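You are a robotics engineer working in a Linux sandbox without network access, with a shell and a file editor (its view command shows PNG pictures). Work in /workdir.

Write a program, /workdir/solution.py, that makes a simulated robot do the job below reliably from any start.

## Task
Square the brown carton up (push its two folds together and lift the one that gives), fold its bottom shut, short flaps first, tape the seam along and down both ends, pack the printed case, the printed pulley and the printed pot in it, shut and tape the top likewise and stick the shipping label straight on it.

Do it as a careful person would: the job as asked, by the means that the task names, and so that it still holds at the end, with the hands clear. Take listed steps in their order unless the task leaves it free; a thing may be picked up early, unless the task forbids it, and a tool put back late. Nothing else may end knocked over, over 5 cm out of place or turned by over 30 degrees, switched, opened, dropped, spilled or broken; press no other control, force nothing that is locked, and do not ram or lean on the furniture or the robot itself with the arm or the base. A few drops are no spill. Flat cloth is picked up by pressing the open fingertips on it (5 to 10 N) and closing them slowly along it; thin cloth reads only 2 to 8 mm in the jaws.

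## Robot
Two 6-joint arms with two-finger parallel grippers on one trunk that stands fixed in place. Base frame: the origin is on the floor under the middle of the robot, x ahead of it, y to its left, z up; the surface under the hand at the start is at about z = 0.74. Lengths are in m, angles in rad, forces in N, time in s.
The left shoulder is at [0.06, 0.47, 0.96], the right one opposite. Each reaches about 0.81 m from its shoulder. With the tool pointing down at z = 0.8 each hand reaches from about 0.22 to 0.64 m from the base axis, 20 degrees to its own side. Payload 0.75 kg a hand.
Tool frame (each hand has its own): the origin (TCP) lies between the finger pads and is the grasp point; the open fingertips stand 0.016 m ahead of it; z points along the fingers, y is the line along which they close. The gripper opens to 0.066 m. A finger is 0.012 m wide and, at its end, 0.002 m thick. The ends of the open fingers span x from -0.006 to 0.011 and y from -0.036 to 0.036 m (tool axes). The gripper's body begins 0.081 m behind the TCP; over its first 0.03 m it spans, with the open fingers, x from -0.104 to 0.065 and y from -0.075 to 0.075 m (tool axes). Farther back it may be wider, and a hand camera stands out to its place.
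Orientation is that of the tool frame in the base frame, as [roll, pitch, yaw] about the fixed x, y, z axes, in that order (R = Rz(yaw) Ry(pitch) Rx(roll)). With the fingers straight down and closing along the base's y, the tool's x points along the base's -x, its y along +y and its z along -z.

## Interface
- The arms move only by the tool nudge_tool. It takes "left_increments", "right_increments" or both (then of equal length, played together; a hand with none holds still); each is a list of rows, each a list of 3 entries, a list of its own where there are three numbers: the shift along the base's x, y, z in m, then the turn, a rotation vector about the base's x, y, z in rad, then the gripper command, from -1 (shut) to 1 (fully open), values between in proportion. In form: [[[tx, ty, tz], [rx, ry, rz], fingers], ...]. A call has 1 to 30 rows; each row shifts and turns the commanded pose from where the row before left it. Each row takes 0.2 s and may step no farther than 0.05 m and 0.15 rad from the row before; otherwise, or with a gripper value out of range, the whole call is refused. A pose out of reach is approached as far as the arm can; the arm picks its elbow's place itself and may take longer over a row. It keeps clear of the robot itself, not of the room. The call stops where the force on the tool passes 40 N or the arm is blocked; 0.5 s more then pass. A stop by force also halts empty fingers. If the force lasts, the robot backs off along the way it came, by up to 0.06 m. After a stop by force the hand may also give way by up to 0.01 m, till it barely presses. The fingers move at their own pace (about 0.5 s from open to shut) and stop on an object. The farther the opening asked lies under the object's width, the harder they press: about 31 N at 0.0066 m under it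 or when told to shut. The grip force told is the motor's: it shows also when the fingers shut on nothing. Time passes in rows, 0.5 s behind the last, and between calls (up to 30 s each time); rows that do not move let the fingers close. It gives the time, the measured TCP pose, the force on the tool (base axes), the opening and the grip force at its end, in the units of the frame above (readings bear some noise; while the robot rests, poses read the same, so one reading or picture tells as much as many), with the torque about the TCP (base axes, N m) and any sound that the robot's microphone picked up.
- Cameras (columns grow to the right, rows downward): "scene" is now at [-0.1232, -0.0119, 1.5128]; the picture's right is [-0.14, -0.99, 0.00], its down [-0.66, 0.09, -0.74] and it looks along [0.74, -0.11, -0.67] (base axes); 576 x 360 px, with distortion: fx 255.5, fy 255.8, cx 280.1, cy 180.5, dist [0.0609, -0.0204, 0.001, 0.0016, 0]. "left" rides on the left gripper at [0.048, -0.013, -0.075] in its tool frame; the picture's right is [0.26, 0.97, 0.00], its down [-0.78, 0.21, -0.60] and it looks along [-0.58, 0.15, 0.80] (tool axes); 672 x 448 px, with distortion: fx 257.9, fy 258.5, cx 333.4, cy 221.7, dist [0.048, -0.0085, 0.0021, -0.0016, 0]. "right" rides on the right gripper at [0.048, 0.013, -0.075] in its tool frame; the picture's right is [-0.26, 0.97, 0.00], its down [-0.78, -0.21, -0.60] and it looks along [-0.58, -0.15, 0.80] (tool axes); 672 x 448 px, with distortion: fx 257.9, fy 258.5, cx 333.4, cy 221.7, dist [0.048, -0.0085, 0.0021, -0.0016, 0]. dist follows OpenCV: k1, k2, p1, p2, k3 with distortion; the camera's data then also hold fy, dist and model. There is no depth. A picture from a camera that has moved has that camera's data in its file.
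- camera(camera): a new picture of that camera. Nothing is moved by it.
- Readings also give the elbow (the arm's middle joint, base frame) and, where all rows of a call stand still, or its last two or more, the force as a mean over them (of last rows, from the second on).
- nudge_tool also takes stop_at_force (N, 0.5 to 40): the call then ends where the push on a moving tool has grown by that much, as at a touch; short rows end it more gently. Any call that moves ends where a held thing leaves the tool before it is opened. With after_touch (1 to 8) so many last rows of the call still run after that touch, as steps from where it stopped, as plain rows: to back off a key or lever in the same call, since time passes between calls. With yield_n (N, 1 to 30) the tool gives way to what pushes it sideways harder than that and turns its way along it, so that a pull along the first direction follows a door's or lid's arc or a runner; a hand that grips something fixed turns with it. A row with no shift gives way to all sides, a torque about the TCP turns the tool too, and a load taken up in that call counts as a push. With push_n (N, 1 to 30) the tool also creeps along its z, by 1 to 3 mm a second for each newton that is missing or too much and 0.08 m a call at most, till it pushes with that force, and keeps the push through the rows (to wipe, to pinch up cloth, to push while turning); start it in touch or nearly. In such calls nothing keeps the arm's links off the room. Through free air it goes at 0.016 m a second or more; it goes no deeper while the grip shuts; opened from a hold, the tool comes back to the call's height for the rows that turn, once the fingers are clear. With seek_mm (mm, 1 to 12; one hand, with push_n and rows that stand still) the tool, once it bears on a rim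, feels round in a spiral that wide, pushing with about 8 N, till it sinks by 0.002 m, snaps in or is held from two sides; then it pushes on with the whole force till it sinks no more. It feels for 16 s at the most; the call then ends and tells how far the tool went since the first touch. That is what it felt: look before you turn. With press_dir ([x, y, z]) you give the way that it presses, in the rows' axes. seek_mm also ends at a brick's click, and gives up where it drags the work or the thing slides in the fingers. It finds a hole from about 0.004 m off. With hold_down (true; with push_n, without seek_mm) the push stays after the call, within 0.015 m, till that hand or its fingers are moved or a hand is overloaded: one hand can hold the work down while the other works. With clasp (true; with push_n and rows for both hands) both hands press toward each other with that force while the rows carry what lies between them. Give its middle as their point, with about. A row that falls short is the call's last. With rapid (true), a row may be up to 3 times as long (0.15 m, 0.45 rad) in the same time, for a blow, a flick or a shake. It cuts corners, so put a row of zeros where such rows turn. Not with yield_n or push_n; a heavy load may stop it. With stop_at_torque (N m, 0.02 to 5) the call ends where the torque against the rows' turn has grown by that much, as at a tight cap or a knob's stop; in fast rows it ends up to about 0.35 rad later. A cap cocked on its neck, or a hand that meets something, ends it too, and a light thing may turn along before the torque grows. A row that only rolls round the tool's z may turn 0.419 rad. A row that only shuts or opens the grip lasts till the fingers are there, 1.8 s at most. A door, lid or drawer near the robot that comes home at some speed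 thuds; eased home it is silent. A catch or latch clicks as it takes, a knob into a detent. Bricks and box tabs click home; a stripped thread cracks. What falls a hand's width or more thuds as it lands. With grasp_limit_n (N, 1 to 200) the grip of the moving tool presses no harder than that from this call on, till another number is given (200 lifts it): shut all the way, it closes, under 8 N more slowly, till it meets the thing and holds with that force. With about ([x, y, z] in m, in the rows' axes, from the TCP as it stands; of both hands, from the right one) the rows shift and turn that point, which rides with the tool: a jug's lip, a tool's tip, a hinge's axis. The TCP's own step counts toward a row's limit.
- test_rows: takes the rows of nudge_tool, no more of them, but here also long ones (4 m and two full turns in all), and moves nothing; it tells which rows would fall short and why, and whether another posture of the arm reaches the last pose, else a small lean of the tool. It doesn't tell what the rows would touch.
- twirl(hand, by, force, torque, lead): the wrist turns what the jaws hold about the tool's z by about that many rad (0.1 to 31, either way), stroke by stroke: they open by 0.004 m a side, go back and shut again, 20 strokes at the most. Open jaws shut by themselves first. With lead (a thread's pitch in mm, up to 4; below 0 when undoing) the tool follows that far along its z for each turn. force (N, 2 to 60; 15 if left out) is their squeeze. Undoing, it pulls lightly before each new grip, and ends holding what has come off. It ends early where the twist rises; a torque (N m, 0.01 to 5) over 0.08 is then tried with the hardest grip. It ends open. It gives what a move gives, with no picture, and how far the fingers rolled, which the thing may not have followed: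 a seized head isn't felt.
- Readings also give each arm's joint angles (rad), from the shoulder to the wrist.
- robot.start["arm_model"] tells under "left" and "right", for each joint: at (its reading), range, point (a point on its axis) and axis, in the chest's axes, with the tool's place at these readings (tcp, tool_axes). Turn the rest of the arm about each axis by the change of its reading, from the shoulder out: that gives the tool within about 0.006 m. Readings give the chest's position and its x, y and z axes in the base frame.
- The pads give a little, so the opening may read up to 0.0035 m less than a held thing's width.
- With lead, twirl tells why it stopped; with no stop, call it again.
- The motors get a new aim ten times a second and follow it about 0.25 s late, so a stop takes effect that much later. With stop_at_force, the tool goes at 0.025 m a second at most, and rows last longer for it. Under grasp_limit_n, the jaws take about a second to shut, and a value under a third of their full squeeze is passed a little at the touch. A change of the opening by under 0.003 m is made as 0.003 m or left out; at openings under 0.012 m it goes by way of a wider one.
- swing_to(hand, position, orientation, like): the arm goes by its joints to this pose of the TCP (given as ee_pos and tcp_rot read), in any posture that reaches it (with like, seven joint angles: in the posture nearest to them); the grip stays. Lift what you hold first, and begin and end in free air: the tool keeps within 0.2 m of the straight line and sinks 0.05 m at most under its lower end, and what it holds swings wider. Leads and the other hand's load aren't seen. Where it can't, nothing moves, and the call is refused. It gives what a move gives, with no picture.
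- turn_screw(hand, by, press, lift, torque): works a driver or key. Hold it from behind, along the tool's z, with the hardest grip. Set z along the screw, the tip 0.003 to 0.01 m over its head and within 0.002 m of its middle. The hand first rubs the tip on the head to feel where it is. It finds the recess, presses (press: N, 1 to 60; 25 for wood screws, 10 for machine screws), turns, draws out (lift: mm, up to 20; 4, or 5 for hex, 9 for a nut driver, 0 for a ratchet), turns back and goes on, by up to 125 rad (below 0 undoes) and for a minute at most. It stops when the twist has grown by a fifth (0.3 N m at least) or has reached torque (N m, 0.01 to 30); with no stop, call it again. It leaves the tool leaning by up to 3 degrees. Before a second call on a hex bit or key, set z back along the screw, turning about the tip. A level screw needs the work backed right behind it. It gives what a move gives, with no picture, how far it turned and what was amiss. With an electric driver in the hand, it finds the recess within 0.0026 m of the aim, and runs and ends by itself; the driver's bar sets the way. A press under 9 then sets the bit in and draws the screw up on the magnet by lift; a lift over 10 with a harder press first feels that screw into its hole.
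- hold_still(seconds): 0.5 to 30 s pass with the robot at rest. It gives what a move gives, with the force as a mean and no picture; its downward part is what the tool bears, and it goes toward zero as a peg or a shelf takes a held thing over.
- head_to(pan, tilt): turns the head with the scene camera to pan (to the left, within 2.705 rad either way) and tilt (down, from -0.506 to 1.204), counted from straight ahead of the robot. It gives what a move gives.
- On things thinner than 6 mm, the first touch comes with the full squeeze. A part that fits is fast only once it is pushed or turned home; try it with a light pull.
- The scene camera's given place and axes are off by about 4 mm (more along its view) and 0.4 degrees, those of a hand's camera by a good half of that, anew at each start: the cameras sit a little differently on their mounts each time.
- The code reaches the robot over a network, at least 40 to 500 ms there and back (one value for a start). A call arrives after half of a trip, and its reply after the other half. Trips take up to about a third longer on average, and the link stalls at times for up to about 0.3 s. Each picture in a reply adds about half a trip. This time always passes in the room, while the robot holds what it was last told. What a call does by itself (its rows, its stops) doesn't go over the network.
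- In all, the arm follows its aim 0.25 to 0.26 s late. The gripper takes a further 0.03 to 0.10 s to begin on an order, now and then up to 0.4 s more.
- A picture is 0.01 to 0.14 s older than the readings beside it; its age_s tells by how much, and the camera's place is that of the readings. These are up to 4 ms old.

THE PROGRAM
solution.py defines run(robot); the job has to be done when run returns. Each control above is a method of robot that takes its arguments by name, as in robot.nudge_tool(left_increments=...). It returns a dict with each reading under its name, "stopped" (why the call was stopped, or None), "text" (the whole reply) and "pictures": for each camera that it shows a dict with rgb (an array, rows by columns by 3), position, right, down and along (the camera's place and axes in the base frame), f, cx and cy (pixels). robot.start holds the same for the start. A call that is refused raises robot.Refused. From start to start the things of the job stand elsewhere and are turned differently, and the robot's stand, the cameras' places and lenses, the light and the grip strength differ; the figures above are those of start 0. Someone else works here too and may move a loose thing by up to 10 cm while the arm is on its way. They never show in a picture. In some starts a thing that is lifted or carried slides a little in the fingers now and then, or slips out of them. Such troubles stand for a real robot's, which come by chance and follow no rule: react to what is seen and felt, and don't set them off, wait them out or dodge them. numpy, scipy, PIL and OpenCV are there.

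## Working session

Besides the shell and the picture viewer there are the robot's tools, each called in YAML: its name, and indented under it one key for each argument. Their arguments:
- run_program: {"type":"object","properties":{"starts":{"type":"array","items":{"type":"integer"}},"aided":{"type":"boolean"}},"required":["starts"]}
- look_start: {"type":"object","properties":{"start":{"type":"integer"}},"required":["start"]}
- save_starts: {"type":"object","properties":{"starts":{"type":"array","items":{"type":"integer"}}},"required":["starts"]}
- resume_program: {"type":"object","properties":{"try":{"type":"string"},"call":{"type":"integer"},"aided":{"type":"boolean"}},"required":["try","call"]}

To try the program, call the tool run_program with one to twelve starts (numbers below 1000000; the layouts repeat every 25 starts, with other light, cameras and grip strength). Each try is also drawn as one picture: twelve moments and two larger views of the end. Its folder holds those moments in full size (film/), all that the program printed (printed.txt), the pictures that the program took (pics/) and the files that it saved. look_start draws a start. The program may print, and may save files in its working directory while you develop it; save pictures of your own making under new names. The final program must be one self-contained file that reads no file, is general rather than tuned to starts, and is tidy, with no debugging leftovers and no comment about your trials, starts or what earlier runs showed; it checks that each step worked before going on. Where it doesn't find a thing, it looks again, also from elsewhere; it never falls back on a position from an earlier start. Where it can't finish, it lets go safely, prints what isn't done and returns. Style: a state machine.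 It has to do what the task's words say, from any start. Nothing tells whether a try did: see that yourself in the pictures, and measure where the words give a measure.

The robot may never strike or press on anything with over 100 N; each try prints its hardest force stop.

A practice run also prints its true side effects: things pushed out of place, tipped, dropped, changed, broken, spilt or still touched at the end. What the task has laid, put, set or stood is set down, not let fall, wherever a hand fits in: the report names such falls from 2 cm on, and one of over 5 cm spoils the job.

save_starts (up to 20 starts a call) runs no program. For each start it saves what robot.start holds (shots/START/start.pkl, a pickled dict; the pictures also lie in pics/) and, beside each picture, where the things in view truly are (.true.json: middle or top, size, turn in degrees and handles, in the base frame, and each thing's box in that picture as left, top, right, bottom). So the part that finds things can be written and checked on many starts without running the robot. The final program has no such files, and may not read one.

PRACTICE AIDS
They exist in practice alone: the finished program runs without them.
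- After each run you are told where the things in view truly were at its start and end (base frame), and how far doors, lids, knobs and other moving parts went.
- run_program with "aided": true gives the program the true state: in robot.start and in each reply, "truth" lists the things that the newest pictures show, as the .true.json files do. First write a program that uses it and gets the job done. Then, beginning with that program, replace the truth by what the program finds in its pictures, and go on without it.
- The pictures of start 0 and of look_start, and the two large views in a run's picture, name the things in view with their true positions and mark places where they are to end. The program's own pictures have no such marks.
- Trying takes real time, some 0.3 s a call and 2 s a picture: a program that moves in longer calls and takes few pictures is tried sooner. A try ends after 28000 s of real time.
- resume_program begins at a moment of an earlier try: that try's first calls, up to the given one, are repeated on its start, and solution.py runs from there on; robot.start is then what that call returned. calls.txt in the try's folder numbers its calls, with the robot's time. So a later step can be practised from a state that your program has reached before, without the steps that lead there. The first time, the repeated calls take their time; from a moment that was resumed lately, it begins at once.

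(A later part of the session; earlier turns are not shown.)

```bash
cd /workdir; cat src/a_base.py src/b_arm.py
```

```text
"""Squares up a flat carton, tapes its bottom, packs three parts, tapes its top and labels it."""
import collections
import contextlib
import functools
import itertools

import cv2
import numpy as np
from scipy import ndimage, optimize
from scipy.spatial.transform import Rotation

X, Y, Z = np.eye(3)
LEVEL = np.array([1.0, 1.0, 0.0])
HANDS = ("left", "right")
TABLE = 0.74
TIP = np.array([0.004, 0.0, 0.016])     # middle of the fingertips' ends, tool frame
rad, deg, norm = np.radians, np.degrees, np.linalg.norm


class Failed(Exception):
    """A step did not have the result it should have."""


# ---------------------------------------------------------------- geometry

def vec(*values):
    return np.array(values, float)


def unit(v):
    return np.asarray(v, float) / norm(v)


def heading(angle):
    return vec(np.cos(angle), np.sin(angle), 0)


def bearing(v):
    return float(np.arctan2(v[1], v[0]))


def wrap(angle, period=2 * np.pi):
    return (angle + period / 2) % period - period / 2


def spin(rotvec):
    return cv2.Rodrigues(np.asarray(rotvec, float))[0]


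def turn(axis, angle):
    return spin(unit(axis) * angle)


def rotvec(R):
    return Rotation.from_matrix(R).as_rotvec()


def axes(z, x):
    """Rotation with this z axis, and its x axis as near to x as can be."""
    z = unit(z)
    x = unit(x - z * (x @ z))
    return np.column_stack([x, np.cross(z, x), z])


def tilted(way, degrees):
    """Tool leaning from straight down toward a level direction, camera underneath."""
    a = rad(degrees)
    return axes(way * np.sin(a) - Z * np.cos(a), -way * np.cos(a) - Z * np.sin(a))


def tip_at(point, R, tip=TIP):
    """Tool pose that puts a point of the tool at a point of the room."""
    return point - R @ tip, R


def shifted(pose, by):
    return pose[0] + by, pose[1]


def between(a, b, f):
    return a[0] + (b[0] - a[0]) * f, spin(rotvec(b[1] @ a[1].T) * f) @ a[1]


def about_y(a):
    c, s = np.cos(a), np.sin(a)
    return np.array([[c, 0, s], [0, 1, 0], [-s, 0, c]])


def about_z(a):
    c, s = np.cos(a), np.sin(a)
    return np.array([[c, -s, 0], [s, c, 0], [0, 0, 1]])


# ---------------------------------------------------------------- arms

class Arm:
    """Kinematics of one arm, and the allowance that its soft, sticky joints need.

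    Joint angles are counted about +z, +y, +y, +z, +y, +z of the upright arm.
    """
    JOINTS = [0, 1, 3, 4, 5, 6]
    FRICTION = vec(0.0033, 0.017, 0.008, 0.0038, 0.0055, 0.004)     # rad that a joint trails
    SAG = vec(0, 0.045, 0.015, 0.05, 0.02, 0)                       # rad for each metre of lever
    GIVE = vec(0.008, 0.004, 0.0045, 0.024, 0.014, 0.06)            # rad for each N m

    def __init__(self, name, model, chest):
        self.name = name
        mirror = np.sign(model["axis"][0][2])
        self.signs = vec(mirror, 1, 1, mirror, 1, mirror)
        self.limits = np.sort(np.array(model["range"])[self.JOINTS] * self.signs[:, None])
        points = np.array(model["point"])[self.JOINTS] + chest
        self.shoulder = points[1]
        upper = points[2] - points[1]
        self.upper = norm(upper)
        self.crook = np.arctan2(norm(upper[:2]), upper[2]) - model["at"][1]
        self.fore = norm(points[4] - points[2])
        self.hand = norm(np.array(model["tcp"]) + chest - points[4])
        self.goal = self.q = self.sent = None       # wanted joints, reached joints, commanded pose
        self.way = np.zeros(6)                      # last direction of each joint
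        self.trim = np.zeros(6)
        self.offset = np.zeros(6)                   # true joints less read joints
        self.mount = np.zeros(6)                    # shift and turn of the hand's camera
        self.load = 0.0, TIP                        # weight carried, and its place in the tool's axes
        self.push, self.point = np.zeros(3), TIP    # force to bring to bear, and where
        self.grip = 1.0
        self.astray = False                         # whether a stop has left the commanded pose in doubt

    def chain(self, q):
        """Tool pose, and the 6 x 6 Jacobian about the TCP."""
        base = about_z(q[0])
        elbow = self.shoulder + base @ about_y(q[1] + self.crook)[:, 2] * self.upper
        fore = base @ about_y(q[1] + q[2])
        wrist = elbow + fore[:, 2] * self.fore
        rolled = fore @ about_z(q[3])
        R = rolled @ about_y(q[4]) @ about_z(q[5])
        p = wrist + R[:, 2] * self.hand
        lines = np.array([Z, base[:, 1], base[:, 1], fore[:, 2], rolled[:, 1], R[:, 2]])
        points = np.array([self.shoulder, self.shoulder, elbow, wrist, wrist, wrist])
        return (p, R), np.vstack([np.cross(lines, p - points).T, lines.T])

    def pose(self, q=None):
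        return self.chain(self.goal if q is None else q)[0]

    def solve(self, pose, bend):
        """Joints for a pose, or an array of them, with the wrist bent to this side; or as near as they get."""
        p, R = pose
        x, y, z = np.moveaxis(p - R[..., 2] * self.hand - self.shoulder, -1, 0)
        cos = np.clip((x * x + y * y + z * z - self.upper ** 2 - self.fore ** 2) / (2 * self.upper * self.fore), -1, 0.96)
        elbow, pan = np.arccos(cos), np.arctan2(y, x)
        lift = np.arctan2(np.hypot(x, y), z) - np.arctan2(self.fore * np.sin(elbow), self.upper + self.fore * cos)
        c0, s0, c, s = (f(a)[..., None] for a in (pan, lift + elbow) for f in (np.cos, np.sin))
        ahead, aside = c0 * R[..., 0, :] + s0 * R[..., 1, :], c0 * R[..., 1, :] - s0 * R[..., 0, :]
        under, along = c * ahead - s * R[..., 2, :], s * ahead + c * R[..., 2, :]
        return np.stack([pan, lift - self.crook, elbow + self.crook,
                         np.arctan2(bend * aside[..., 2], bend * under[..., 2]),
                         bend * np.arccos(np.clip(along[..., 2], -1, 1)),
                         np.arctan2(bend * along[..., 1], -bend * along[..., 0])], -1)

    def resting(self, bend=1):
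        """Joints that hold the hand high up and out of the head's view."""
        q = self.solve((vec(0.33, 0.45 * np.sign(self.shoulder[1]), 1.16), tilted(X, 25)), 1)
        return q if bend > 0 else q + (0, 0.3, 0.6, 0, -1.85, 0)

    def follow(self, poses):
        """Joints along a dense path that begins where the arm is, and their margin."""
        poses = tuple(map(np.array, zip(*poses)))
        path = np.unwrap(np.vstack([self.goal, self.solve(poses, np.sign(self.goal[4]))]), axis=0)[1:]
        return path, self.margin(path, poses)

    def margin(self, path, poses):
        """Least distance of joints from their limits and from a straight wrist (rad), and from full stretch (dm)."""
        p, R = poses
        spare = self.upper + self.fore - 0.007 - norm(p - R[..., 2] * self.hand - self.shoulder, axis=-1)
        return np.minimum(np.minimum(path - self.limits[:, 0], self.limits[:, 1] - path).min(-1),
                          np.minimum(10 * spare, np.abs(path[..., 4]) - 0.1)).min(0)

    def margins(self, poses, shifts=np.zeros((1, 3))):
        """The margins along a path for the two bends of the wrist, for each shift of the path."""
        p, R = map(np.array, zip(*densify(poses, 0.05, 0.2)))
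        poses = p[:, None] + shifts, R[:, None]
        return np.array([self.margin(np.unwrap(self.solve(poses, bend), axis=0), poses) for bend in (1, -1)])

    def lose_track(self):
        """The robot has put the commanded pose about where the arm is."""
        self.sent, self.way, self.astray = self.pose(self.q - self.offset), np.zeros(6), True

    def camera(self, view, offset, mount):
        """Where the hand's camera was for a picture, given the errors of the joints and its mount."""
        (p0, R0), (p, R) = self.pose(view.joints), self.pose(view.joints + offset)
        return (p + R @ (R0.T @ (view.given[0] - p0) + mount[:3]),
                R @ spin(mount[3:]) @ R0.T @ view.given[1])

    def command(self, q, last):
        """The pose to command so that the arm, coming from `last`, gets to q."""
        self.way = np.clip(self.way + (q - last) / 0.003, -1, 1)
        (_, R), J = self.chain(q)
        torque = sum(np.r_[force, np.cross(R @ point, force)] @ J
                     for force, point in ((self.load[0] * Z, self.load[1]), (self.push, self.point)))
        q = q + self.FRICTION * self.way + self.SAG * J[2] + self.GIVE * torque + self.trim
        return self.pose(np.clip(q - self.offset, self.limits[:, 0] + 0.005, self.limits[:, 1] - 0.005))


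def densify(poses, step=0.03, angle=0.12):
    dense = [poses[0]]
    for a, b in zip(poses, poses[1:]):
        n = int(max(norm(b[0] - a[0]) / step, norm(rotvec(b[1] @ a[1].T)) / angle)) + 1
        dense += [between(a, b, (i + 1) / n) for i in range(n)]
    return dense


class Body:
    """Moves the two arms and keeps the newest readings."""

    def __init__(self, robot):
        self.robot = robot
        chest = np.array(robot.start["chest position"], float)
        self.arms = {h: Arm(h, robot.start["arm_model"][h], chest) for h in HANDS}
        self.heard = []
        self.gains = {}                             # colour balance of each camera
        self.head = None                            # corrected pose of the head's camera
        self.take(robot.start)
        for arm in self.arms.values():
            arm.goal, arm.sent = arm.q, arm.pose(arm.q)

    def take(self, reply):
        self.reply = {k: v for k, v in reply.items() if k != "pictures"}
        for h, arm in self.arms.items():
            arm.q = np.array(reply[h + "_joint angles"])[Arm.JOINTS] * arm.signs + arm.offset
        for line in reply["text"].splitlines():
            if line.startswith("heard:"):
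                self.heard += [word.strip() for word in line[6:].split(",")]

    def where(self, hand):
        return self.arms[hand].pose(self.arms[hand].q)

    def goal(self, hand):
        return self.arms[hand].pose()

    def lag(self, hand):
        """How far the fingertips stand off the place they were sent to."""
        (p, R), (p0, R0) = self.where(hand), self.goal(hand)
        return p + R @ TIP - p0 - R0 @ TIP

    def width(self, hand):
        return self.reply[hand + "_gripper_width"]

    def squeeze(self, hand):
        return self.reply[hand + "_grasp_force"]

    def force(self, hand):
        return np.array(self.reply[hand + "_ft_force"])

    def play(self, paths, grip=None, push=None, again=2, **options):
        """Runs joint paths, one row each 0.2 s. A shorter path waits at its end.

        Meanwhile the hands' pushes change evenly to those given.
        """
        for h, value in (grip or {}).items():
            self.arms[h].grip = value
            paths.setdefault(h, [self.arms[h].goal])
        for h in push or {}:
            paths.setdefault(h, [self.arms[h].goal] * 4)
        count = max(len(path) for path in paths.values())
        paths = {h: np.array(path)[np.minimum(np.arange(count), len(path) - 1)] for h, path in paths.items()}
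        rows = {h: [] for h in paths}
        for i in range(count):
            steps = {}
            for h, path in paths.items():
                arm = self.arms[h]
                arm.push = arm.push + ((push or {}).get(h, arm.push) - arm.push) / (count - i)
                aim = arm.command(path[i], arm.goal)
                steps[h] = aim[0] - arm.sent[0], rotvec(aim[1] @ arm.sent[1].T)
                arm.goal, arm.sent = path[i], aim
            n = int(max(max(norm(d) / 0.049, norm(a) / 0.148) for d, a in steps.values())) + 1
            for h, (d, a) in steps.items():
                rows[h] += [[(d / n).tolist(), (a / n).tolist(), float(self.arms[h].grip)]] * n
        short = set()
        for i in range(0, len(rows[h]), 30):
            self.take(self.robot.nudge_tool(**{h + "_increments": r[i:i + 30] for h, r in rows.items()}, **options))
            if self.reply["stopped"]:
                return self.resume(paths, again)
            short |= {h for h in paths if h + " hand out of reach" in self.reply["text"]}
        for h in short:
            self.arms[h].lose_track()
            if norm(self.lag(h)) > 0.04:
                raise Failed("the %s arm falls short of its path" % h)

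    def resume(self, paths, again):
        """After a stop. In a stretched or loaded arm mere friction can read as a large force; it goes on slowly."""
        arms, why = self.arms, self.reply["stopped"]
        done = sum(norm(path - arms[h].q, axis=1) for h, path in paths.items()).argmin()
        rest = {h: [arm.q, *(paths[h][done:] if h in paths else [arm.goal])] for h, arm in arms.items()}
        push = {h: arm.push for h, arm in arms.items()}
        doubtful = any(h + " hand" in why and (arm.q[2] < 1.25 or arm.push.any() or arm.load[0]) for h, arm in arms.items())
        for arm in arms.values():
            arm.lose_track()
            arm.goal, arm.push = arm.q, np.zeros(3)
        if not (again and doubtful and "force" in why and "other arm" not in why):
            raise Failed("an arm was stopped: " + why)
        self.play({h: np.vstack([np.linspace(a, b, 4)[1:] for a, b in zip(path, path[1:])])
                   for h, path in rest.items()}, push=push, again=again - 1)

    def move(self, left=None, right=None, step=0.03, angle=0.11, grip=None, push=None):
        """Straight lines through poses; the hands reach their nth poses together."""
        ways = {h: [w] if isinstance(w, tuple) else list(w)
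                for h, w in zip(HANDS, (left, right)) if w is not None}
        last = {h: self.goal(h) for h in ways}
        dense = {h: [] for h in ways}
        for k in range(max(map(len, ways.values()), default=0)):
            aim = {h: w[min(k, len(w) - 1)] for h, w in ways.items()}
            n = int(max(max(norm(aim[h][0] - last[h][0]) / step,
                            norm(rotvec(aim[h][1] @ last[h][1].T)) / angle) for h in ways)) + 1
            for h in ways:
                dense[h] += [between(last[h], aim[h], (i + 1) / n) for i in range(n)]
            last = aim
        paths = {}
        for h in ways:
            paths[h], margin = self.arms[h].follow(dense[h])
            if margin < -0.2:
                raise Failed("the %s arm cannot follow its path" % h)
        self.play(paths, grip, push)

    def shift(self, hand, by, **options):
        self.move(**{hand: shifted(self.goal(hand), by)}, **options)

    def grip(self, squeeze=200, **values):
        self.play({}, values, grasp_limit_n=squeeze)

    def press(self, **forces):
        self.play({}, push=forces)

    def settle(self, *hands, tolerance=0.002):
        """In free air: learns what the arms still lack, and makes it up."""
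        for attempt in range(3):
            off = [h for h in hands if norm(self.lag(h)) > tolerance]
            if not off:
                return
            for h in off:
                arm = self.arms[h]
                error = arm.goal - arm.q
                wrong = np.abs(error) > 0.002
                # a joint that merely ran on at the end of a quick move tells nothing
                arm.trim = np.clip(arm.trim + 0.8 * error * wrong * ((error * arm.way > 0) | (attempt > 0)),
                                   -0.08, 0.08)
                arm.way = np.where(wrong, np.sign(error), arm.way)
            self.play({h: [self.arms[h].goal] for h in off})

    def touch(self, *hands, way=-Z, step=0.0025, most=0.025):
        """Steps on until the hands bear on something."""
        free = {h: self.lag(h) @ way for h in hands}
        for _ in range(int(most / step)):
            before = {h: self.lag(h) @ way for h in free}
            self.move(**{h: shifted(self.goal(h), step * way) for h in free})
            now = {h: self.lag(h) @ way for h in free}
            free = {h: max(free[h], now[h]) for h in free
                    if (before[h] - now[h] < 0.6 * step or min(free[h], 0) - now[h] < 0.003)
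                    and -self.force(h) @ way < 17}
            if not free:
                return
        raise Failed("nothing was felt where something should be")

    def swing(self, hand, q):
        """By the robot's own planner: the only way to bend the wrist to its other side, or to set the command."""
        arm = self.arms[hand]
        p, R = arm.pose(q - arm.offset)
        way = np.sign(q - arm.q)
        self.take(self.robot.swing_to(
            hand=hand, position=p.tolist(), orientation=Rotation.from_matrix(R).as_euler("xyz").tolist(),
            like=np.insert(q * arm.signs, 2, 0).tolist()))
        arm.goal, arm.sent, arm.way, arm.astray = q, (p, R), way, False
        if np.abs(arm.q - q).max() > 0.3:
            raise Failed("the %s arm did not reach its posture" % hand)

    def posture(self, hand, poses):
        """The joints at the first pose from which the whole path can be followed best."""
        arm = self.arms[hand]
        margin, bend = max(zip(arm.margins(poses)[:, 0], (1, -1)),
                           key=lambda m: min(m[0], 0.2) + 0.1 * (m[1] * arm.goal[4] > 0 and m[0] > 0))
        if margin < -0.15:
            raise Failed("the %s arm cannot reach there" % hand)
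        return arm.solve(poses[0], bend)

    def route(self, hand, q):
        """Joint path to q: the fingertips go straight while the wrist joints turn evenly."""
        arm = self.arms[hand]
        q0, p0, p1 = arm.goal, arm.pose()[0], arm.pose(q)[0]
        n = int(max(np.abs(q - q0)[3:].sum() / 0.2, np.abs(q - q0).max() / 0.11, norm(p1 - p0) / 0.04)) + 2
        path = []
        for f in np.arange(1, n + 1) / n:
            now = q0 + (q - q0) * f
            for _ in range(4):
                (p, _), J = arm.chain(now)
                J = J[:3, :3]
                now[:3] += J.T @ np.linalg.solve(J @ J.T + 1e-3 * np.eye(3), p0 + (p1 - p0) * f - p)
                now[2] = max(now[2], min(q0[2], q[2], 0.7))
            path.append(now)
        return path

    def go(self, grip=None, **targets):
        """Through free air to joint postures, or to the beginning of paths."""
        paths = {}
        for h, target in targets.items():
            q = target if isinstance(target, np.ndarray) else self.posture(
                h, [target] if isinstance(target, tuple) else target)
            arm = self.arms[h]
            if q[4] * arm.goal[4] < 0:
                self.play({h: self.route(h, arm.resting(arm.goal[4]))})
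                self.swing(h, arm.resting(q[4]))
            paths[h] = self.route(h, q)
        self.play(paths, grip)
        for h in targets:
            self.regain(h)

    def regain(self, hand):
        """In free air: sets the commanded pose anew, if a stop has left it in doubt."""
        astray = self.arms[hand].astray
        if astray:
            self.swing(hand, self.arms[hand].goal)
        return astray

    def rest(self, *hands):
        for h in hands or HANDS:
            self.arms[h].trim = np.zeros(6)
        self.go(**{h: self.arms[h].resting() for h in hands or HANDS})

    def picture(self, camera):
        view = View(self.robot.camera(camera=camera)["pictures"][camera], self.gains.get(camera, 1.0))
        if camera in HANDS:
            arm = self.arms[camera]
            view.joints = arm.q - arm.offset
            view.p, view.R = arm.camera(view, arm.offset, arm.mount)
        elif self.head is not None:
            view.p, view.R = self.head
        return view
```

```bash
cd /workdir; cat src/c_view.py src/d_carton.py src/f_room.py; cat dev/off.py; cat dev/final.py; cat dev/ed.py
```

```text
# ---------------------------------------------------------------- cameras

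class View:
    """An undistorted picture and the pose of its camera."""

    def __init__(self, picture, gains=1.0):
        self.p = np.array(picture["position"], float)
        self.R = Rotation.from_matrix(
            np.column_stack([picture["right"], picture["down"], picture["along"]])).as_matrix()
        self.given = self.p, self.R
        self.focal = vec(picture["f"], picture.get("fy", picture["f"]))
        self.centre = vec(picture["cx"], picture["cy"])
        K = np.eye(3)
        K[:2, :2], K[:2, 2] = np.diag(self.focal), self.centre
        self.raw = cv2.undistort(np.ascontiguousarray(picture["rgb"]), K,
                                 np.array(picture.get("dist", np.zeros(5)), float))
        self.joints = None
        self.develop(gains)

    def develop(self, gains):
        """Takes out the camera's brightness and colour cast, and finds the edges."""
        self.rgb = np.clip(self.raw * gains, 0, 255).astype(np.uint8)
        self.hsv = cv2.cvtColor(self.rgb, cv2.COLOR_RGB2HSV)
        smooth = cv2.GaussianBlur(self.rgb.astype(np.float32), (0, 0), 0.8) + 8
        # the robot is dark and grey, and so is whatever the picture does not cover
        self.dark = (smooth[..., 0] < 1.3 * smooth[..., 2]) & (smooth.max(2) < 95)
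        shade = np.log(smooth @ vec(0.25, 0.35, 0.4).astype(np.float32))
        self.slope = np.dstack([cv2.Sobel(shade, cv2.CV_32F, *order) / 4 for order in ((1, 0), (0, 1))]
                               + [np.ones_like(shade)])
        self.slope[ndimage.binary_dilation(self.dark, iterations=2, border_value=1)] = 0

    def project(self, points):
        local = (points - self.p) @ self.R
        return local[..., :2] / np.maximum(local[..., 2:], 1e-3) * self.focal + self.centre

    def rays(self, pixels):
        flat = (np.asarray(pixels, float) - self.centre) / self.focal
        return np.concatenate([flat, np.ones(flat.shape[:-1] + (1,))], -1) @ self.R.T

    def on_plane(self, pixels, point, normal=Z):
        rays = self.rays(pixels)
        return self.p + rays * ((point - self.p) @ normal / (rays @ normal))[..., None]

    def sample(self, points, image=None):
        """The picture's values at a 2-d array of points; zero outside it."""
        pixels = self.project(points).astype(np.float32)
        return cv2.remap(self.rgb if image is None else image, pixels, None, cv2.INTER_LINEAR)


def grid(origin, first, second, sizes, step):
    """Points on a plane; the array's rows run along the first axis."""
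    a, b = (np.arange(-size / 2, size / 2, step) for size in sizes)
    return origin + a[:, None, None] * first + b[None, :, None] * second


def balance(views):
    """Gains that give the table its usual colour in the pictures of one camera."""
    points = grid(vec(0.48, 0, TABLE), X, Y, (0.36, 0.9), 0.01)
    rgb = np.vstack([view.sample(points, view.raw).reshape(-1, 3) for view in views]).astype(float)
    gains = vec(200, 168, 126) / np.percentile(rgb[(rgb[:, 0] > 1.15 * rgb[:, 2]) & (rgb[:, 0] > 70)], 70, axis=0)
    for view in views:
        view.develop(gains)
    return gains


def grain_marks(view):
    """Marks in the table's grain: their places as seen from this view, and what they look like."""
    points = grid(vec(0.52, 0, TABLE), X, Y, (0.66, 1.4), 0.001)
    grey = cv2.cvtColor(view.sample(points), cv2.COLOR_RGB2GRAY)
    usable = (grey > 70) & (norm(points - view.p, axis=2) < 0.6)
    keys, looks = cv2.SIFT_create(1500, contrastThreshold=0.01).detectAndCompute(
        grey, cv2.erode(usable.astype(np.uint8), np.ones((13, 13))))
    pixels = np.array([key.pt[::-1] for key in keys]).reshape(-1, 2)
    return points[0, 0] + 0.001 * np.pad(pixels, ((0, 0), (0, 1))), looks


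def shared_marks(a, b):
    """Places of the marks that two views have in common, as each of them sees them."""
    near = (np.abs(a[0][:, None, 0] - b[0][:, 0]) < 0.07) & (np.abs(a[0][:, None, 1] - b[0][:, 1]) < 0.07)
    if near.sum() < 1000:
        return None
    pairs = [(m[0].queryIdx, m[0].trainIdx)
             for m in cv2.BFMatcher().knnMatch(a[1], b[1], 2, mask=near.astype(np.uint8))
             if len(m) == 2 and m[0].distance < 0.75 * m[1].distance]
    if len(pairs) < 15:
        return None
    first, second = (marks[0][list(index)] for marks, index in zip((a, b), zip(*pairs)))
    good = cv2.findHomography(first[:, :2], second[:, :2], cv2.RANSAC, 0.001)[1]
    if good is None or good.sum() < 12:
        return None
    good = np.flatnonzero(good)
    good = good[np.linspace(0, len(good) - 1, min(len(good), 40)).astype(int)]
    return first[good], second[good]


def calibrate(arms, views):
    """Finds the errors of joints and camera mounts that make all views of the table agree.

    views is a list of (hand, View). Returns the numbers of agreeing marks for the two hands.
    """
    marks = [grain_marks(view) for _, view in views]
    index, rays = [], []
    for i, j in itertools.combinations(range(len(views)), 2):
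        shared = shared_marks(marks[i], marks[j])
        if shared:
            index += [(i, j)] * len(shared[0])
            rays.append(np.stack([(points - views[k][1].p) @ views[k][1].R
                                  for k, points in zip((i, j), shared)], 1))
    if not rays:
        return [0, 0]
    index, rays = np.array(index), np.vstack(rays)
    spread = np.tile([0.005, 0.003, 0.003] + [0.04] * 3 + [0.0025] * 3 + [0.005] * 3, 2)
    heights = np.array([view.p[2] for _, view in views])[index].sum(1) - 2 * TABLE

    def errors(x):
        x = dict(zip(HANDS, (x * spread).reshape(2, 12)))
        p, R = map(np.array, zip(*(arms[h].camera(view, x[h][:6], x[h][6:]) for h, view in views)))
        p, d = p[index], np.einsum("nkij,nkj->nki", R[index], rays)
        hits = p[..., :2] + d[..., :2] * (TABLE - p[..., 2:]) / d[..., 2:]
        return (hits[:, 0] - hits[:, 1]) * (heights / (p[..., 2].sum(1) - 2 * TABLE))[:, None]

    x = np.zeros(24)
    for tolerance in (0.03, 0.01, 0.004, 0.002, 0.002, 0.002):
        e = errors(x)
        J = np.array([(errors(x + 1e-4 * dx) - e).ravel() / 1e-4 for dx in np.eye(24)])
        weight = np.repeat(1 / (1 + (norm(e, axis=1) / tolerance) ** 2), 2) / 0.004 ** 2
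        x -= np.linalg.solve((J * weight) @ J.T + np.eye(24), (J * weight) @ e.ravel() + x)
    for h, found in zip(HANDS, (x * spread).reshape(2, 12)):
        arm = arms[h]
        arm.goal, arm.q = arm.goal + found[:6] - arm.offset, arm.q + found[:6] - arm.offset
        arm.offset, arm.mount = found[:6], found[6:]
    for h, view in views:
        view.p, view.R = arms[h].camera(view, arms[h].offset, arms[h].mount)
    agreeing = index[norm(errors(x), axis=1) < 0.003]
    return [sum(views[i][0] == h for i in agreeing.ravel()) for h in HANDS]


# ---------------------------------------------------------------- the carton

class Carton:
    """Where the carton is and how it is folded.

    Its axes: u along its length, v from bottom to top, w from the front wall to the back wall.
    `shear` is the angle between the walls; `flaps` holds how far the short and the long flaps
    are folded in, at the bottom and at the top.
    """
    LENGTH, WIDTH, BOARD = 0.22, 0.15, 0.0035       # inside, and the board's thickness
    SHORT_HINGE, LONG_HINGE, FLAP = 0.0465, 0.0505, 0.0755

    def __init__(self, place, yaw, up, shear=90, flaps=((0, 0), (0, 0))):
        """up: 0 lying on its front wall, -1 bottom up, 1 top up."""
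        self.yaw, self.up, self.shear, self.flaps = yaw, up, shear, flaps
        self.u = heading(yaw)
        self.n = np.cross(Z, self.u)
        self.v = up * Z if up else self.n
        self.w = np.cross(self.u, self.v)
        self.R = np.column_stack([self.u, self.v, self.w])
        self.rise = self.u * np.cos(rad(shear)) + self.w * np.sin(rad(shear))       # along the short walls
        if not up:
            height = self.WIDTH / 2 * np.sin(rad(shear)) + self.BOARD
        else:
            height = self.LONG_HINGE + (self.BOARD if flaps[up < 0][1] > 45 else self.FLAP)
        self.centre = vec(place[0], place[1], TABLE + height)
        self.foot = vec(place[0], place[1], TABLE)
        self.lid = self.centre + (self.LONG_HINGE + self.BOARD) * Z
        self.top = self.lid[2] + self.FLAP * np.cos(rad(min(flaps[up > 0])))
        self.track = np.column_stack([-self.u, self.n, Z])      # the tape's axes: ahead, across and up

    def but(self, **changes):
        return Carton(**{**dict(place=self.centre, yaw=self.yaw, up=self.up, shear=self.shear,
                                flaps=self.flaps), **changes})

    def folded(self, short, long):
        """The same carton with the flaps of its upper end folded so far."""
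        flaps = list(self.flaps)
        flaps[self.up > 0] = short, long
        return self.but(flaps=tuple(flaps))

    def panels(self):
        """Outer faces of walls and flaps, each as a corner, two sides and whether it is a flap."""
        corner = self.centre - self.LENGTH / 2 * self.u - self.WIDTH / 2 * self.rise
        panels = []
        for k, side in enumerate((self.LENGTH * self.u, self.WIDTH * self.rise,
                                  -self.LENGTH * self.u, -self.WIDTH * self.rise)):
            along = unit(side)
            out = np.cross(self.v, along)
            hinge = (self.LONG_HINGE, self.SHORT_HINGE)[k % 2]
            panels.append((corner + self.BOARD * out - hinge * self.v, side, 2 * hinge * self.v, False))
            for end, angles in zip((-self.v, self.v), self.flaps):
                a = rad(angles[1 - k % 2])
                face = out * np.cos(a) + end * np.sin(a)
                panels.append((corner + hinge * end + self.BOARD * face + 0.003 * along, side - 0.006 * along,
                               self.FLAP * (end * np.cos(a) - out * np.sin(a)), True))
            corner = corner + side
        return panels

    def edges(self, spacing=0.012):
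        """Points on the edges that show in pictures, and the edges' directions."""
        points, directions = [], []
        for corner, a, b, flap in self.panels():
            lines = [(corner, b), (corner + a, b)]
            if flap:
                lines.append((corner + b, a))
                if abs(unit(b) @ self.v) < 0.8:
                    lines.append((corner, a))
            for start, side in lines:
                count = int(norm(side) / spacing)
                points.append(start + np.outer((np.arange(count) + 0.5) / count, side))
                directions.append(np.tile(unit(side), (count, 1)))
        return np.vstack(points), np.vstack(directions)

    def outline(self):
        """Points round the carton where it meets the table."""
        half = (self.LENGTH / 2 + self.WIDTH / 2 * abs(np.cos(rad(self.shear))) + self.BOARD,
                self.WIDTH / 2 + self.BOARD if self.up else self.LONG_HINGE + self.FLAP)
        line, ends = np.linspace(-1, 1, 9), np.repeat([-1, 1], 9)
        ring = np.vstack([np.column_stack([np.tile(line, 2), ends]), np.column_stack([ends, np.tile(line, 2)])])
        return self.foot + ring * half @ np.array([self.u, self.n])

    def hides(self, points, eye):
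        hidden = np.zeros(len(points), bool)
        sight = eye - points
        for corner, a, b, _ in self.panels():
            normal = unit(np.cross(a, b))
            f = (corner - points) @ normal / (sight @ normal + 1e-9)
            hit = points + f[:, None] * sight - corner
            hidden |= ((f * norm(sight, axis=1) > 0.002) & (f < 1)
                       & (np.abs(hit @ unit(a) - norm(a) / 2) < norm(a) / 2 + 0.002)
                       & (np.abs(hit @ unit(b) - norm(b) / 2) < norm(b) / 2 - 0.001))
        return hidden


def support(views, carton, shifts=np.zeros((1, 3)), spacing=0.012):
    """How strongly the pictures show the carton's edges, for each shift of the carton."""
    points, directions = carton.edges(spacing)
    total, count = 0.0, 0.0
    for view in views:
        seen = ~carton.hides(points, view.p) & ((points - view.p) @ view.R[:, 2] > 0.05)
        if not seen.any():
            continue
        along = view.project(points[seen] + 0.001 * directions[seen]) - view.project(points[seen])
        along /= norm(along, axis=1, keepdims=True) + 1e-9
        slope = view.sample(points[seen] + shifts[:, None], view.slope)
        across = np.abs(slope[..., 0] * along[:, 1] - slope[..., 1] * along[:, 0])
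        askew = np.abs(slope[..., 0] * along[:, 0] + slope[..., 1] * along[:, 1])
        clear = np.maximum(across - askew, 0)
        total += (clear / (clear + 0.08) + 0.2 * (1 - slope[..., 2])).sum(1)
        count += seen.sum()
    return total / max(count, 1)


def search(views, guess, reach, swing, step=0.003, spacing=0.012):
    """The carton near a guess, within so many metres and degrees; and its support."""
    shifts = grid(np.zeros(3), X, Y, np.broadcast_to(2 * np.array(reach) + 1e-6, 2), step).reshape(-1, 3)
    best = (-1, guess)
    for angle in np.arange(-rad(swing), rad(swing) + 1e-6, step / 0.13):
        carton = guess.but(yaw=guess.yaw + angle)
        scores = support(views, carton, shifts, spacing)
        if scores.max() > best[0]:
            best = scores.max(), carton.but(place=carton.centre + shifts[scores.argmax()])
    return best[::-1]


def strongest(found):
    return max(found, key=lambda pair: pair[1])


def locate(views, guess, reach=0.03, swing=10, shears=(0,)):
    """As search, but finely; and the shear may differ from the guess by one of these angles."""
    if reach > 0.05:
        guess, reach, swing = search(views, guess, reach, swing, 0.006, 0.02)[0], 0.015, 6
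    rough = strongest(search(views, guess.but(shear=guess.shear + s), reach, swing) for s in shears)[0]
    return strongest(search(views, rough.but(shear=rough.shear + s), 0.003, 1.5, 0.001)
                     for s in ((-3, -1.5, 0, 1.5, 3) if len(shears) > 1 else (0,)))


def likeness(old, new, carton):
    """How alike two pictures from one place are along the carton's edges, where the robot does not hide them."""
    points = carton.edges(0.004)[0]
    points = points[~carton.hides(points, old.p)] + grid(np.zeros(3), X, Y, (0.009, 0.009), 0.003).reshape(-1, 1, 3)
    a, b = (view.sample(points, view.slope).reshape(-1, 3) for view in (old, new))
    seen = np.minimum(a[:, 2], b[:, 2]) > 0.99
    a, b = (slope[seen, :2] / (norm(slope[seen, :2], axis=1, keepdims=True) + 0.08) for slope in (a, b))
    return (a * b).sum() / (norm(a) * norm(b) + 1e-9)


def find_flat_carton(view):
    """The flat carton: a plain brown oblong on the grained table. Its slots tell which way round it lies."""
    step = 0.005
    points = grid(vec(0.48, 0, TABLE + 0.01), X, Y, (0.8, 1.1), step)
    shade = np.log(view.sample(points).astype(np.float32) + 8)
    grain = np.abs(cv2.Laplacian(shade[..., 2], cv2.CV_32F))
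    brown = (shade[..., 0] - shade[..., 2] > 0.3) & (shade[..., 0] > np.log(80))
    tint = shade[..., 0] - 2 * shade[..., 2]
    likely = brown * (np.clip(1 - grain / 0.06, 0, 1) + np.clip((tint - np.median(tint[brown])) / 0.2, -1, 1))
    cells, best = grid(np.zeros(3), X, Y, (0.505, 0.505), step) + step / 2, (-np.inf,)
    for yaw in np.arange(0, np.pi, rad(3)):
        outside = (np.abs(cells @ about_z(yaw)) - (0.185, 0.126, 1)).max(2)
        scores = cv2.filter2D(likely, -1, 1.0 * (outside < 0) - 0.7 * (np.abs(outside - 0.015) < 0.015),
                              borderType=cv2.BORDER_CONSTANT)
        if scores.max() > best[0]:
            best = scores.max(), points.reshape(-1, 3)[scores.argmax()], yaw
    return strongest(locate([view], Carton(best[1], yaw, 0, 2), 0.03, 8) for yaw in (best[2], best[2] - np.pi))


# ---------------------------------------------------------------- room to move

def corners(xs, ys, zs):
    return np.array(list(itertools.product(xs, ys, zs)), float)


# Points on the open gripper, in the tool's axes: fingers, rail, camera, motor and wrist.
GRIPPER = np.vstack([corners([0.004], [-0.034, 0.034], [0.016]),
                     corners([-0.009, 0.02], [-0.045, 0.045], [-0.022]),
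                     corners([-0.022, 0.022], [-0.075, 0, 0.075], [-0.081, -0.125]),
                     corners([0.065], [-0.025, 0.025], [-0.067, -0.09]),
                     corners([-0.104], [-0.024, 0.024], [-0.105, -0.14]),
                     corners([-0.035, 0.035], [-0.035, 0.035], [-0.17, -0.23])])


class Room:
    """The things to keep clear of, as upright boxes."""

    def __init__(self):
        self.boxes = {}
        self.front = 0.0            # x of the table's front edge
        self.put("trunk", vec(-0.025, 0, 0), 0, (0.4, 1.2), 0.833)

    def put(self, name, middle, yaw, size, top):
        self.boxes[name] = vec(*middle[:2], 0), about_z(yaw), vec(size[0] / 2, size[1] / 2, top)

    def beside(self, carton):
        """This room with the standing carton in it."""
        room = Room()
        room.boxes = dict(self.boxes)
        room.put("carton", carton.centre, carton.yaw, (0.227, 0.157), carton.top)
        return room

    def covers(self, name, point):
        middle, R, half = self.boxes[name]
        return (np.abs((point - middle) @ R) < half)[:2].all()

    def clearance(self, points, shifts=np.zeros(3), but=()):
        """Least distance of the points from the boxes (up to 5 cm), for each shift of the points."""
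        least = np.full(shifts.shape[:-1], 0.05)
        for name, (middle, R, half) in self.boxes.items():
            low = points[points[:, 2] < half[2] + 0.05]
            if name not in but and len(low):
                out = np.abs((low - middle) @ R + (shifts @ R)[..., None, :]) - half
                least = np.minimum(least, np.maximum(np.maximum(out[..., 0], out[..., 1]), out[..., 2]).min(-1))
        return least


def gripper_points(poses):
    return np.vstack([p + GRIPPER @ R.T for p, R in poses])
import glob,pickle,sys,time,os
for f in sorted(glob.glob('/workdir/src/*.py')): exec(compile(open(f).read(),f,'exec'))
np.set_printoptions(precision=2,suppress=True,linewidth=200)
def mm(v): return (1e3*np.asarray(v)).round(1)
MODEL=pickle.load(open('/workdir/shots/0/start.pkl','rb'))['arm_model']
def mkarms():
    A={h:Arm(h,MODEL[h],vec(0,0,0.96)) for h in HANDS}
    for a in A.values(): a.goal=a.q=np.zeros(6)
    return A
def loadview(f,arms=None):
    d=pickle.load(open(f,'rb')); v=View(d['pic'],d.get('gains',1.0)); v.T=d['T']; v.truth={t['name'].replace('brown carton ',''):t for t in d['truth'] or []}; v.file=f; v.reply=d['r']
    h={'l':'left','r':'right','s':'scene'}[f[-5]]
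    if h!='scene':
        a=(arms or mkarms())[h]; v.joints=np.array(d['r'][h+'_joint angles'])[Arm.JOINTS]*a.signs
    if 'pose' in d: v.p,v.R=d['pose']
    return h,v
def hsv(v): return cv2.cvtColor(v.rgb,cv2.COLOR_RGB2HSV)
def true_carton(T,seen=None):
    """centre, R, shear"""
    S={k:v for k,v in T.items() if seen is None or k in seen}
    th=S['left wall']['now'] if 'left wall' in S else 180-S['back wall']['now'] if 'back wall' in S else S['right wall']['now'] if 'right wall' in S else 90
    e=vec(np.cos(rad(th)),0,np.sin(rad(th))); P=[];Q=[];D=[];E=[]; f=-0.075*e
    M={'front':(f,0.0505,-X),'back':(f+0.15*e,0.0505,X),'left':(f+0.075*e-0.11*X,0.0465,e),'right':(f+0.075*e+0.11*X,0.0465,-e)}
    for s_,(p,hv,ax) in M.items():
        for n,sg in (('bottom',-1),('top',1)):
            t=S.get(f'{s_} {n} flap')
            if t: P.append(p+sg*hv*Y); Q.append(t['pivot']); D.append(-sg*ax); E.append(t['axis'])
    if len(P)<2: return None
    for n in ('left wall','back wall'):
        if n in S: D.append(-Y); E.append(S[n]['axis'])
    P,Q,D,E=map(np.array,(P,Q,D,E))
    R=Rotation.align_vectors(np.vstack([Q-Q.mean(0),0.05*E]),np.vstack([P-P.mean(0),0.05*D]))[0].as_matrix()
    return Q.mean(0)-R@P.mean(0),R,th
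def overlay(v,c,scale=3,box=None,im=None):
    pts,_=c.edges(0.006); pts=pts[~c.hides(pts,v.p)]
    if im is None: im=cv2.resize(v.rgb,None,fx=scale,fy=scale,interpolation=cv2.INTER_CUBIC)
    for p in (v.project(pts)+0.5)*scale-0.5: cv2.circle(im,(int(round(p[0])),int(round(p[1]))),1,(0,255,255),-1)
    return im if box is None else im[box[1]*scale:box[3]*scale,box[0]*scale:box[2]*scale]
class FakeRobot:
    start=pickle.load(open('/workdir/shots/0/start.pkl','rb'))
def layout_job(k):
    L=pickle.load(open('/workdir/dev/L.pkl','rb'))[k]; T=L['T']; j=Job(FakeRobot()); c,R,th=true_carton(T)
    j.carton=Carton(c,bearing(R[:,0]),0,2); j.room.front,back=L['lim']; j.room.put("leaflet", vec(back + 0.1, 0, 0), 0, (0.2, 1.2), 1.0)
    g=L['gun'] or (vec(0.42,-0.34,0.769),0.0)
    if 'red tape gun' in T: g=vec(*T['red tape gun']['centre']),rad(T['red tape gun']['yaw'])
    t=T['shipping label']; G=globals(); old=G['find_gun'],G['find_part'],G['find_feeder']
    G['find_gun']=lambda v:g; G['find_part']=lambda v,n,f=0.749:(vec(*T['printed '+n]['centre'][:2],f),rad(T['printed '+n]['yaw'])); G['find_feeder']=lambda v:(vec(*t['centre']),rad(t['yaw']+90),1)
    j.note_things(None); G['find_gun'],G['find_part'],G['find_feeder']=old
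    for h in HANDS: j.body.arms[h].goal=j.body.arms[h].resting()
    return j
def undump(o):
    if isinstance(o,tuple) and len(o)==3 and isinstance(o[0],str) and o[0]=='obj':
        x=object.__new__(globals()[o[1]]); x.__dict__.update(undump(o[2])); return x
    if isinstance(o,dict): return {k:undump(v) for k,v in o.items()}
    if isinstance(o,(list,tuple)): return type(o)(undump(v) for v in o)
    return o
def ckjob(run,n):
    state,n,T,d=pickle.load(open(f'/workdir/runs/{run}/ck_{n}.pkl','rb')); j=undump(d); j.T=T; return j
def true_gun(G):
    c=vec(*G['centre']); d=vec(*G['handles'][0])-c
    R1=Rotation.align_vectors([unit(d),0.01*unit(np.cross(d,Z+0.1*X))],[unit([-0.094,-0.016,0]),0.01*Y])[0].as_matrix()
    C=Rotation.from_rotvec(np.outer(rad(np.arange(-180,180,0.5)),unit(d))).as_matrix()@R1
    e=np.abs(deg(np.arccos(np.clip(C[:,2,2],-1,1)))-G['tilt'])+np.abs(deg(wrap(np.arctan2(C[:,1,0],C[:,0,0])-rad(G['yaw']))))*np.hypot(C[:,0,0],C[:,1,0])*2
    return c,C[e.argmin()],e.min()
import glob,re
s=''.join(open(f).read() for f in sorted(glob.glob('/workdir/src/*.py')))
s=s.replace('''
    def note(self, *what):
        pass
''','')
out=[l for l in s.split('\n') if not re.match(r'\s*(self\.note|feel|gshow|cshow)\(',l)]
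open('/workdir/solution.py','w').write('\n'.join(out))
import re
class Ed:
    def __init__(s,f): s.f='/workdir/src/'+f; s.s=open(s.f).read()
    def rep(s,a,b,n=1):
        assert s.s.count(a)==n,(s.s.count(a),a); s.s=s.s.replace(a,b); s.save()
    def method(s,name,new):
        m=re.search(r'    def %s\(self.*?(?=\n    def |\n\n\n|\Z)'%name,s.s,re.S); assert m,name
        s.s=s.s[:m.start()]+new.rstrip('\n')+('\n' if m.group().endswith('\n') else '')+s.s[m.end():]; s.save()
    def func(s,name,new):
        m=re.search(r'^def %s\(.*?(?=\n\n\n|\Z)'%name,s.s,re.S|re.M); assert m,name
        s.s=s.s[:m.start()]+new.rstrip('\n')+('\n' if m.end()==len(s.s) else '')+s.s[m.end():]; s.save()
    def save(s): open(s.f,'w').write(s.s)
A,B,C,D,E,F,G,J=(Ed(f) for f in ('a_base.py','b_arm.py','c_view.py','d_carton.py','e_things.py','f_room.py','g_paths.py','h_job.py'))
```

```bash
cd /workdir; cat dev/hooks.py | head -150; cat dev/build.sh; cat dev/lg.sh dev/lt.sh dev/tapes.sh
```

```text
# ======== development hooks (not part of the final program)
import pickle, os, time
from PIL import Image
np.set_printoptions(precision=3, suppress=True, linewidth=200)
class Spy:
    def __init__(s, robot, n=0):
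        s.r=robot; s.start=robot.start; s.n=n; s.Refused=robot.Refused; s.T={}; s.seen=set(); s.last=robot.start; s.note(robot.start)
    def note(s,r):
        for t in r.get('truth',[]) or []: s.T[t['name'].replace('brown carton ','')]=t
        if r.get('truth') is not None: s.seen={t['name'].replace('brown carton ','') for t in r['truth']}
        if 'left_ee_pos' in r: s.last=r
    def __getattr__(s,name):
        f=getattr(s.r,name)
        def call(**k):
            try: r=f(**k)
            except s.Refused as e: print('  REFUSED',name,e); raise
            s.n+=1; s.note(r)
            for l in r['text'].split('\n'):
                if name!='camera' and l and not l.startswith(('heard: rip','left_','right_','time_s','chest','head pan','left joints','right joints','stops so far')): print(f'  #{s.n}>>',l[:200])
            if name=='camera':
                c=k['camera']; p=r['pictures'][c]; f_=f'{s.n:03d}_{c[0]}'
                Image.fromarray(p['rgb']).save(f_+'.png')
                pickle.dump(dict(pic=p,truth=r.get('truth'),T=s.T,r={k:v for k,v in s.last.items() if k not in('pictures','truth','text','arm_model')}),open(f_+'.pkl','wb'))
            return r
        return call
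def true_carton(T,seen=None):
    """centre, R, shear"""
    S={k:v for k,v in T.items() if seen is None or k in seen}
    th=S['left wall']['now'] if 'left wall' in S else 180-S['back wall']['now'] if 'back wall' in S else S['right wall']['now'] if 'right wall' in S else 90
    e=vec(np.cos(rad(th)),0,np.sin(rad(th))); P=[];Q=[];D=[];E=[]; f=-0.075*e
    M={'front':(f,0.0505,-X),'back':(f+0.15*e,0.0505,X),'left':(f+0.075*e-0.11*X,0.0465,e),'right':(f+0.075*e+0.11*X,0.0465,-e)}
    for s_,(p,hv,ax) in M.items():
        for n,sg in (('bottom',-1),('top',1)):
            t=S.get(f'{s_} {n} flap')
            if t: P.append(p+sg*hv*Y); Q.append(t['pivot']); D.append(-sg*ax); E.append(t['axis'])
    if len(P)<2: return None
    for n in ('left wall','back wall'):
        if n in S: D.append(-Y); E.append(S[n]['axis'])
    P,Q,D,E=map(np.array,(P,Q,D,E))
    R=Rotation.align_vectors(np.vstack([Q-Q.mean(0),0.05*E]),np.vstack([P-P.mean(0),0.05*D]))[0].as_matrix()
    return Q.mean(0)-R@P.mean(0),R,th
def mm(v): return (1e3*np.asarray(v)).round().astype(int)
START=int(os.getcwd().split('start')[-1].split('_')[0]) if 'start' in os.getcwd() else -1
def fmt(x):
    if isinstance(x,(float,np.floating)): return f'{x:.3g}'
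    if isinstance(x,np.ndarray): return str(mm(x))
    if isinstance(x,dict) and 'centre' in x: return f"T{mm(x['centre'])}y{x['yaw']:.0f}t{x['tilt']}"
    if isinstance(x,Carton): return f'C{mm(x.centre)[:2]}y{deg(x.yaw):.0f}s{x.shear:.0f}'
    return str(x)
def truth_line(j):
    r=j.body.robot; t=true_carton(r.T,r.seen)
    if not t: return ''
    c,R,th=t; o=f' T:{mm(c)} y{deg(bearing(R[:,0])):.0f} s{th:.0f} u_z{R[2,0]:.2f} v_z{R[2,1]:.2f}'
    for n in ('bottom','top'):
        a=[r.T[k]['now'] if k in r.seen else None for k in [f'{s} {n} flap' for s in('left','right','front','back')]]
        if any(x and abs(x)>4 for x in a): o+=' '+n[0].upper()+'/'.join('?' if x is None else f'{x:.0f}' for x in a)
    return o
def note(j,*what):
    b=j.body; print(f'#{b.robot.n}',*map(fmt,what),truth_line(j) if what[-1] is not None else '')
Job.note=note
def feel(j,tag,hs=HANDS):
    b=j.body; j.note(tag,*[f'{h[0]}:lag{mm(b.lag(h))} F{b.force(h).round().astype(int)}' for h in hs])
_picture=Body.picture
def picture(b,camera):
    v=_picture(b,camera); f=f'{b.robot.n:03d}_{camera[0]}.pkl'; d=pickle.load(open(f,'rb')); d['pose']=v.p,v.R; d['gains']=b.gains.get(camera,1.0); pickle.dump(d,open(f,'wb')); return v
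Body.picture=picture
def checkpoint(j,state):
    r=j.body.robot; j.body.robot=None; pickle.dump((state,r.n,r.T,dump(j)),open(f'ck_{r.n}.pkl','wb')); j.body.robot=r; print(f'== #{r.n} t={r.last["time_s"]:.0f} {state}')
def dump(o):
    if type(o).__name__=='View': return ('obj','View',{k:v for k,v in o.__dict__.items() if k in('p','R','focal','centre','raw')})
    if type(o).__name__ in ('Job','Body','Arm','Room','Carton','View','Hold'): return ('obj',type(o).__name__,dump(o.__dict__))
    if isinstance(o,dict): return {k:dump(v) for k,v in o.items() if k not in('truth','arm_model')}
    if isinstance(o,(list,tuple)): return type(o)(dump(v) for v in o)
    return o
def undump(o):
    if isinstance(o,tuple) and len(o)==3 and isinstance(o[0],str) and o[0]=='obj':
        x=object.__new__(globals()[o[1]]); x.__dict__.update(undump(o[2])); return x
    if isinstance(o,dict): return {k:undump(v) for k,v in o.items()}
    if isinstance(o,(list,tuple)): return type(o)(undump(v) for v in o)
    return o
def begin(robot,resume=None):
    spy=Spy(robot); j=Job(spy); state='survey'
    if resume:
        state,spy.n,T,d=pickle.load(open(f'/workdir/runs/{resume[0]}/ck_{resume[1]}.pkl','rb')); spy.T={**T,**spy.T}
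        old=undump(d)
        for h,a in old.body.arms.items():
            for k,v in j.body.arms[h].__dict__.items():
                if k not in a.__dict__ or (k=='load' and not isinstance(a.load,tuple)): setattr(a,k,v)
        if old.carton: old.carton=old.carton.but()
        old.body.robot=spy; j.body.__dict__.update(old.body.__dict__); old.body=j.body; j.__dict__.update(old.__dict__)
        if j.last_look is None:
            n=max(int(f[:-6]) for f in os.listdir(f'/workdir/runs/{resume[0]}') if f.endswith('_s.pkl') and int(f[:-6])<=resume[1])
            j.last_look=View(pickle.load(open(f'/workdir/runs/{resume[0]}/{n:03d}_s.pkl','rb'))['pic']); j.last_look.p,j.last_look.R=j.body.head
        j.last_look.develop(j.body.gains['scene'])
    return j,state
def steps(j,state,until=None,limit=3):
    count={}; fails=0
    while state and state!=until:
        count[state]=count.get(state,0)+1
        if count[state]>(3 if state=="take_gun" and j.taped==0 else 5 if state=="take_gun" else 9) or fails>limit: print('GIVE UP',state); return None
        try: state=getattr(j,state)()
        except (Failed,j.body.robot.Refused) as e:
            print('!! FAILED',j.body.robot.n,state,e); fails+=1; state='recover'
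        checkpoint(j,state)
    return state
_take=Body.take
def take(b,reply):
    _take(b,reply)
    with open('log.pkl','ab') as f:
        for h,a in b.arms.items():
            if a.sent is not None and not reply.get('stopped'): pickle.dump((h,a.sent,a.q-a.offset,reply[h+'_ft_force'],reply[h+'_moment'],a.way),f)
Body.take=take

def true_gun(j):
    G=j.body.robot.T['red tape gun']; c=vec(*G['centre']); d=vec(*G['handles'][0])-c
    gy=-j.body.where('right')[1][:,1]
    R1=Rotation.align_vectors([unit(d),0.01*gy],[unit([-0.094,-0.016,0]),0.01*Y])[0].as_matrix()
    C=[turn(d,a)@R1 for a in rad(np.arange(-20,20,0.5))]
    k=np.argmin([abs(deg(np.arccos(R[2,2]))-G['tilt'])+0.03*abs(i*0.5-20) for i,R in enumerate(C)])
    return c,C[k]
def gshow(j,tag,snap=True):
    b=j.body; r=b.robot
    if snap: b.picture('scene')
    o=f'#{r.n} {tag}'; tc=true_carton(r.T,r.seen); p,R=b.where('right'); K=j.carton
    m=p+R@j.hold.roller-K.lid; g0=b.goal('right'); g=g0[0]+g0[1]@j.hold.roller-K.lid; B=np.array([-K.u,K.n,Z])
    if snap: o+=f' goal{mm(B@g)} read{mm(B@m)}'
    if tc and 'red tape gun' in r.seen:
        c,Rc,th=tc; u=unit(Rc[:,0]*LEVEL); u=u*np.sign(u@K.u); n=np.cross(Z,u); g,G=true_gun(j); x=g+G@ROLLER-c-0.054*Z; gi=G.T@R[:,2]
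        o+=f" true{mm([-x@u,x@n,x[2]])} lean{deg(np.arctan2(G[:,0]@u,-G[2,0])):.0f} side{deg(np.arcsin(G[2,2])):.0f} yaw{deg(np.arcsin(G[:,2]@u)):.0f} piv{deg(np.arctan2(gi[0],-gi[2])):.0f}"+(f" C{mm(B@(c-K.centre))[:2]}y{deg(wrap(bearing(u)-K.yaw)):.0f}" if snap else '')
    print(o,*b.heard,'M%.2f'%(np.array(b.reply['right_moment'])@K.n),'w%.1f'%(1e3*b.width('right')))
def cshow(j,tag):
    b=j.body; r=b.robot; b.picture('scene'); t=true_carton(r.T,r.seen); o=f'#{r.n} {tag} span{j.span():.3f}'
    if t:
        c,R,th=t; o+=f' c{mm(c)} y{deg(bearing(R[:,0])):.0f} uz{R[2,0]:.2f} wz{R[2,2]:.2f} s{th:.0f}'
        for h in HANDS:
            p,S=b.where(h); o+=f' {h[0]}:'+''.join(str(mm(R.T@(p+S@vec(0.004,y,0.016)-c))) for y in (-0.034,0.034))+f'F{(R.T@b.force(h)).round().astype(int)}'
    print(o)
def resync(j,n):
    b=j.body; b.take(b.robot.start); b.robot.n=n
    for a in b.arms.values(): a.goal=a.q; a.push=np.zeros(3); a.way=np.zeros(6); a.sent=a.pose(a.q-a.offset)
def true_roller(j):
    r=j.body.robot; c,Rc,th=true_carton(r.T,r.seen); u=unit(Rc[:,0]*LEVEL); u=u*np.sign(u@j.carton.u); n=np.cross(Z,u); g,G=true_gun(j); x=g+G@ROLLER-c-0.054*Z
    return vec(-x@u,x@n,x[2])
def centre_roller(j,gain=0.6):
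    e=true_roller(j)[1]; j.hold.roller=j.hold.roller+gain*e*j.body.goal('right')[1].T@j.carton.n
import builtins, traceback
def print(*a):
    s=' '.join(map(str,a))
    with open('log.txt','a') as f: f.write(s+'\n')
#!/bin/bash
cd /workdir; cat src/*.py dev/hooks.py "$@" > solution.py; python3 -m py_compile solution.py
#!/bin/bash
# lg.sh run from to : log lines whose call number is in range
awk -v a=$2 -v b=$3 '{n=$0; sub(/^[^0-9]*/,"",n); n=n+0; if ($0 ~ /^(#|==|!!|  #)/) cur=n; if (cur>=a && cur<=b) print}' /workdir/runs/$1/log.txt | sed -E 's/ u_z-?0.0[0-9] v_z-?[01].0[0-9]//; s/ None *$//' | cut -c1-${4:-150}
#!/bin/bash
/workdir/dev/lg.sh $1 $2 $3 130 | grep -v '>>' | sed -E 's/ +/ /g; s/\[ /[/g; s/lean/L/; s/side/S/; s/yaw/Y/; s/piv/P/; s/ lack\[[^]]*\]//; s/ true/ T/' | awk '{printf "%s%s", $0, (NR%2? " || ":"\n")}'; echo
for r in "$@"; do grep -h " tape \[" $r/log.txt | sed -E "s/ T:.*//; s/ +/ /g; s/^/${r##*t} /" | head -4; done
```

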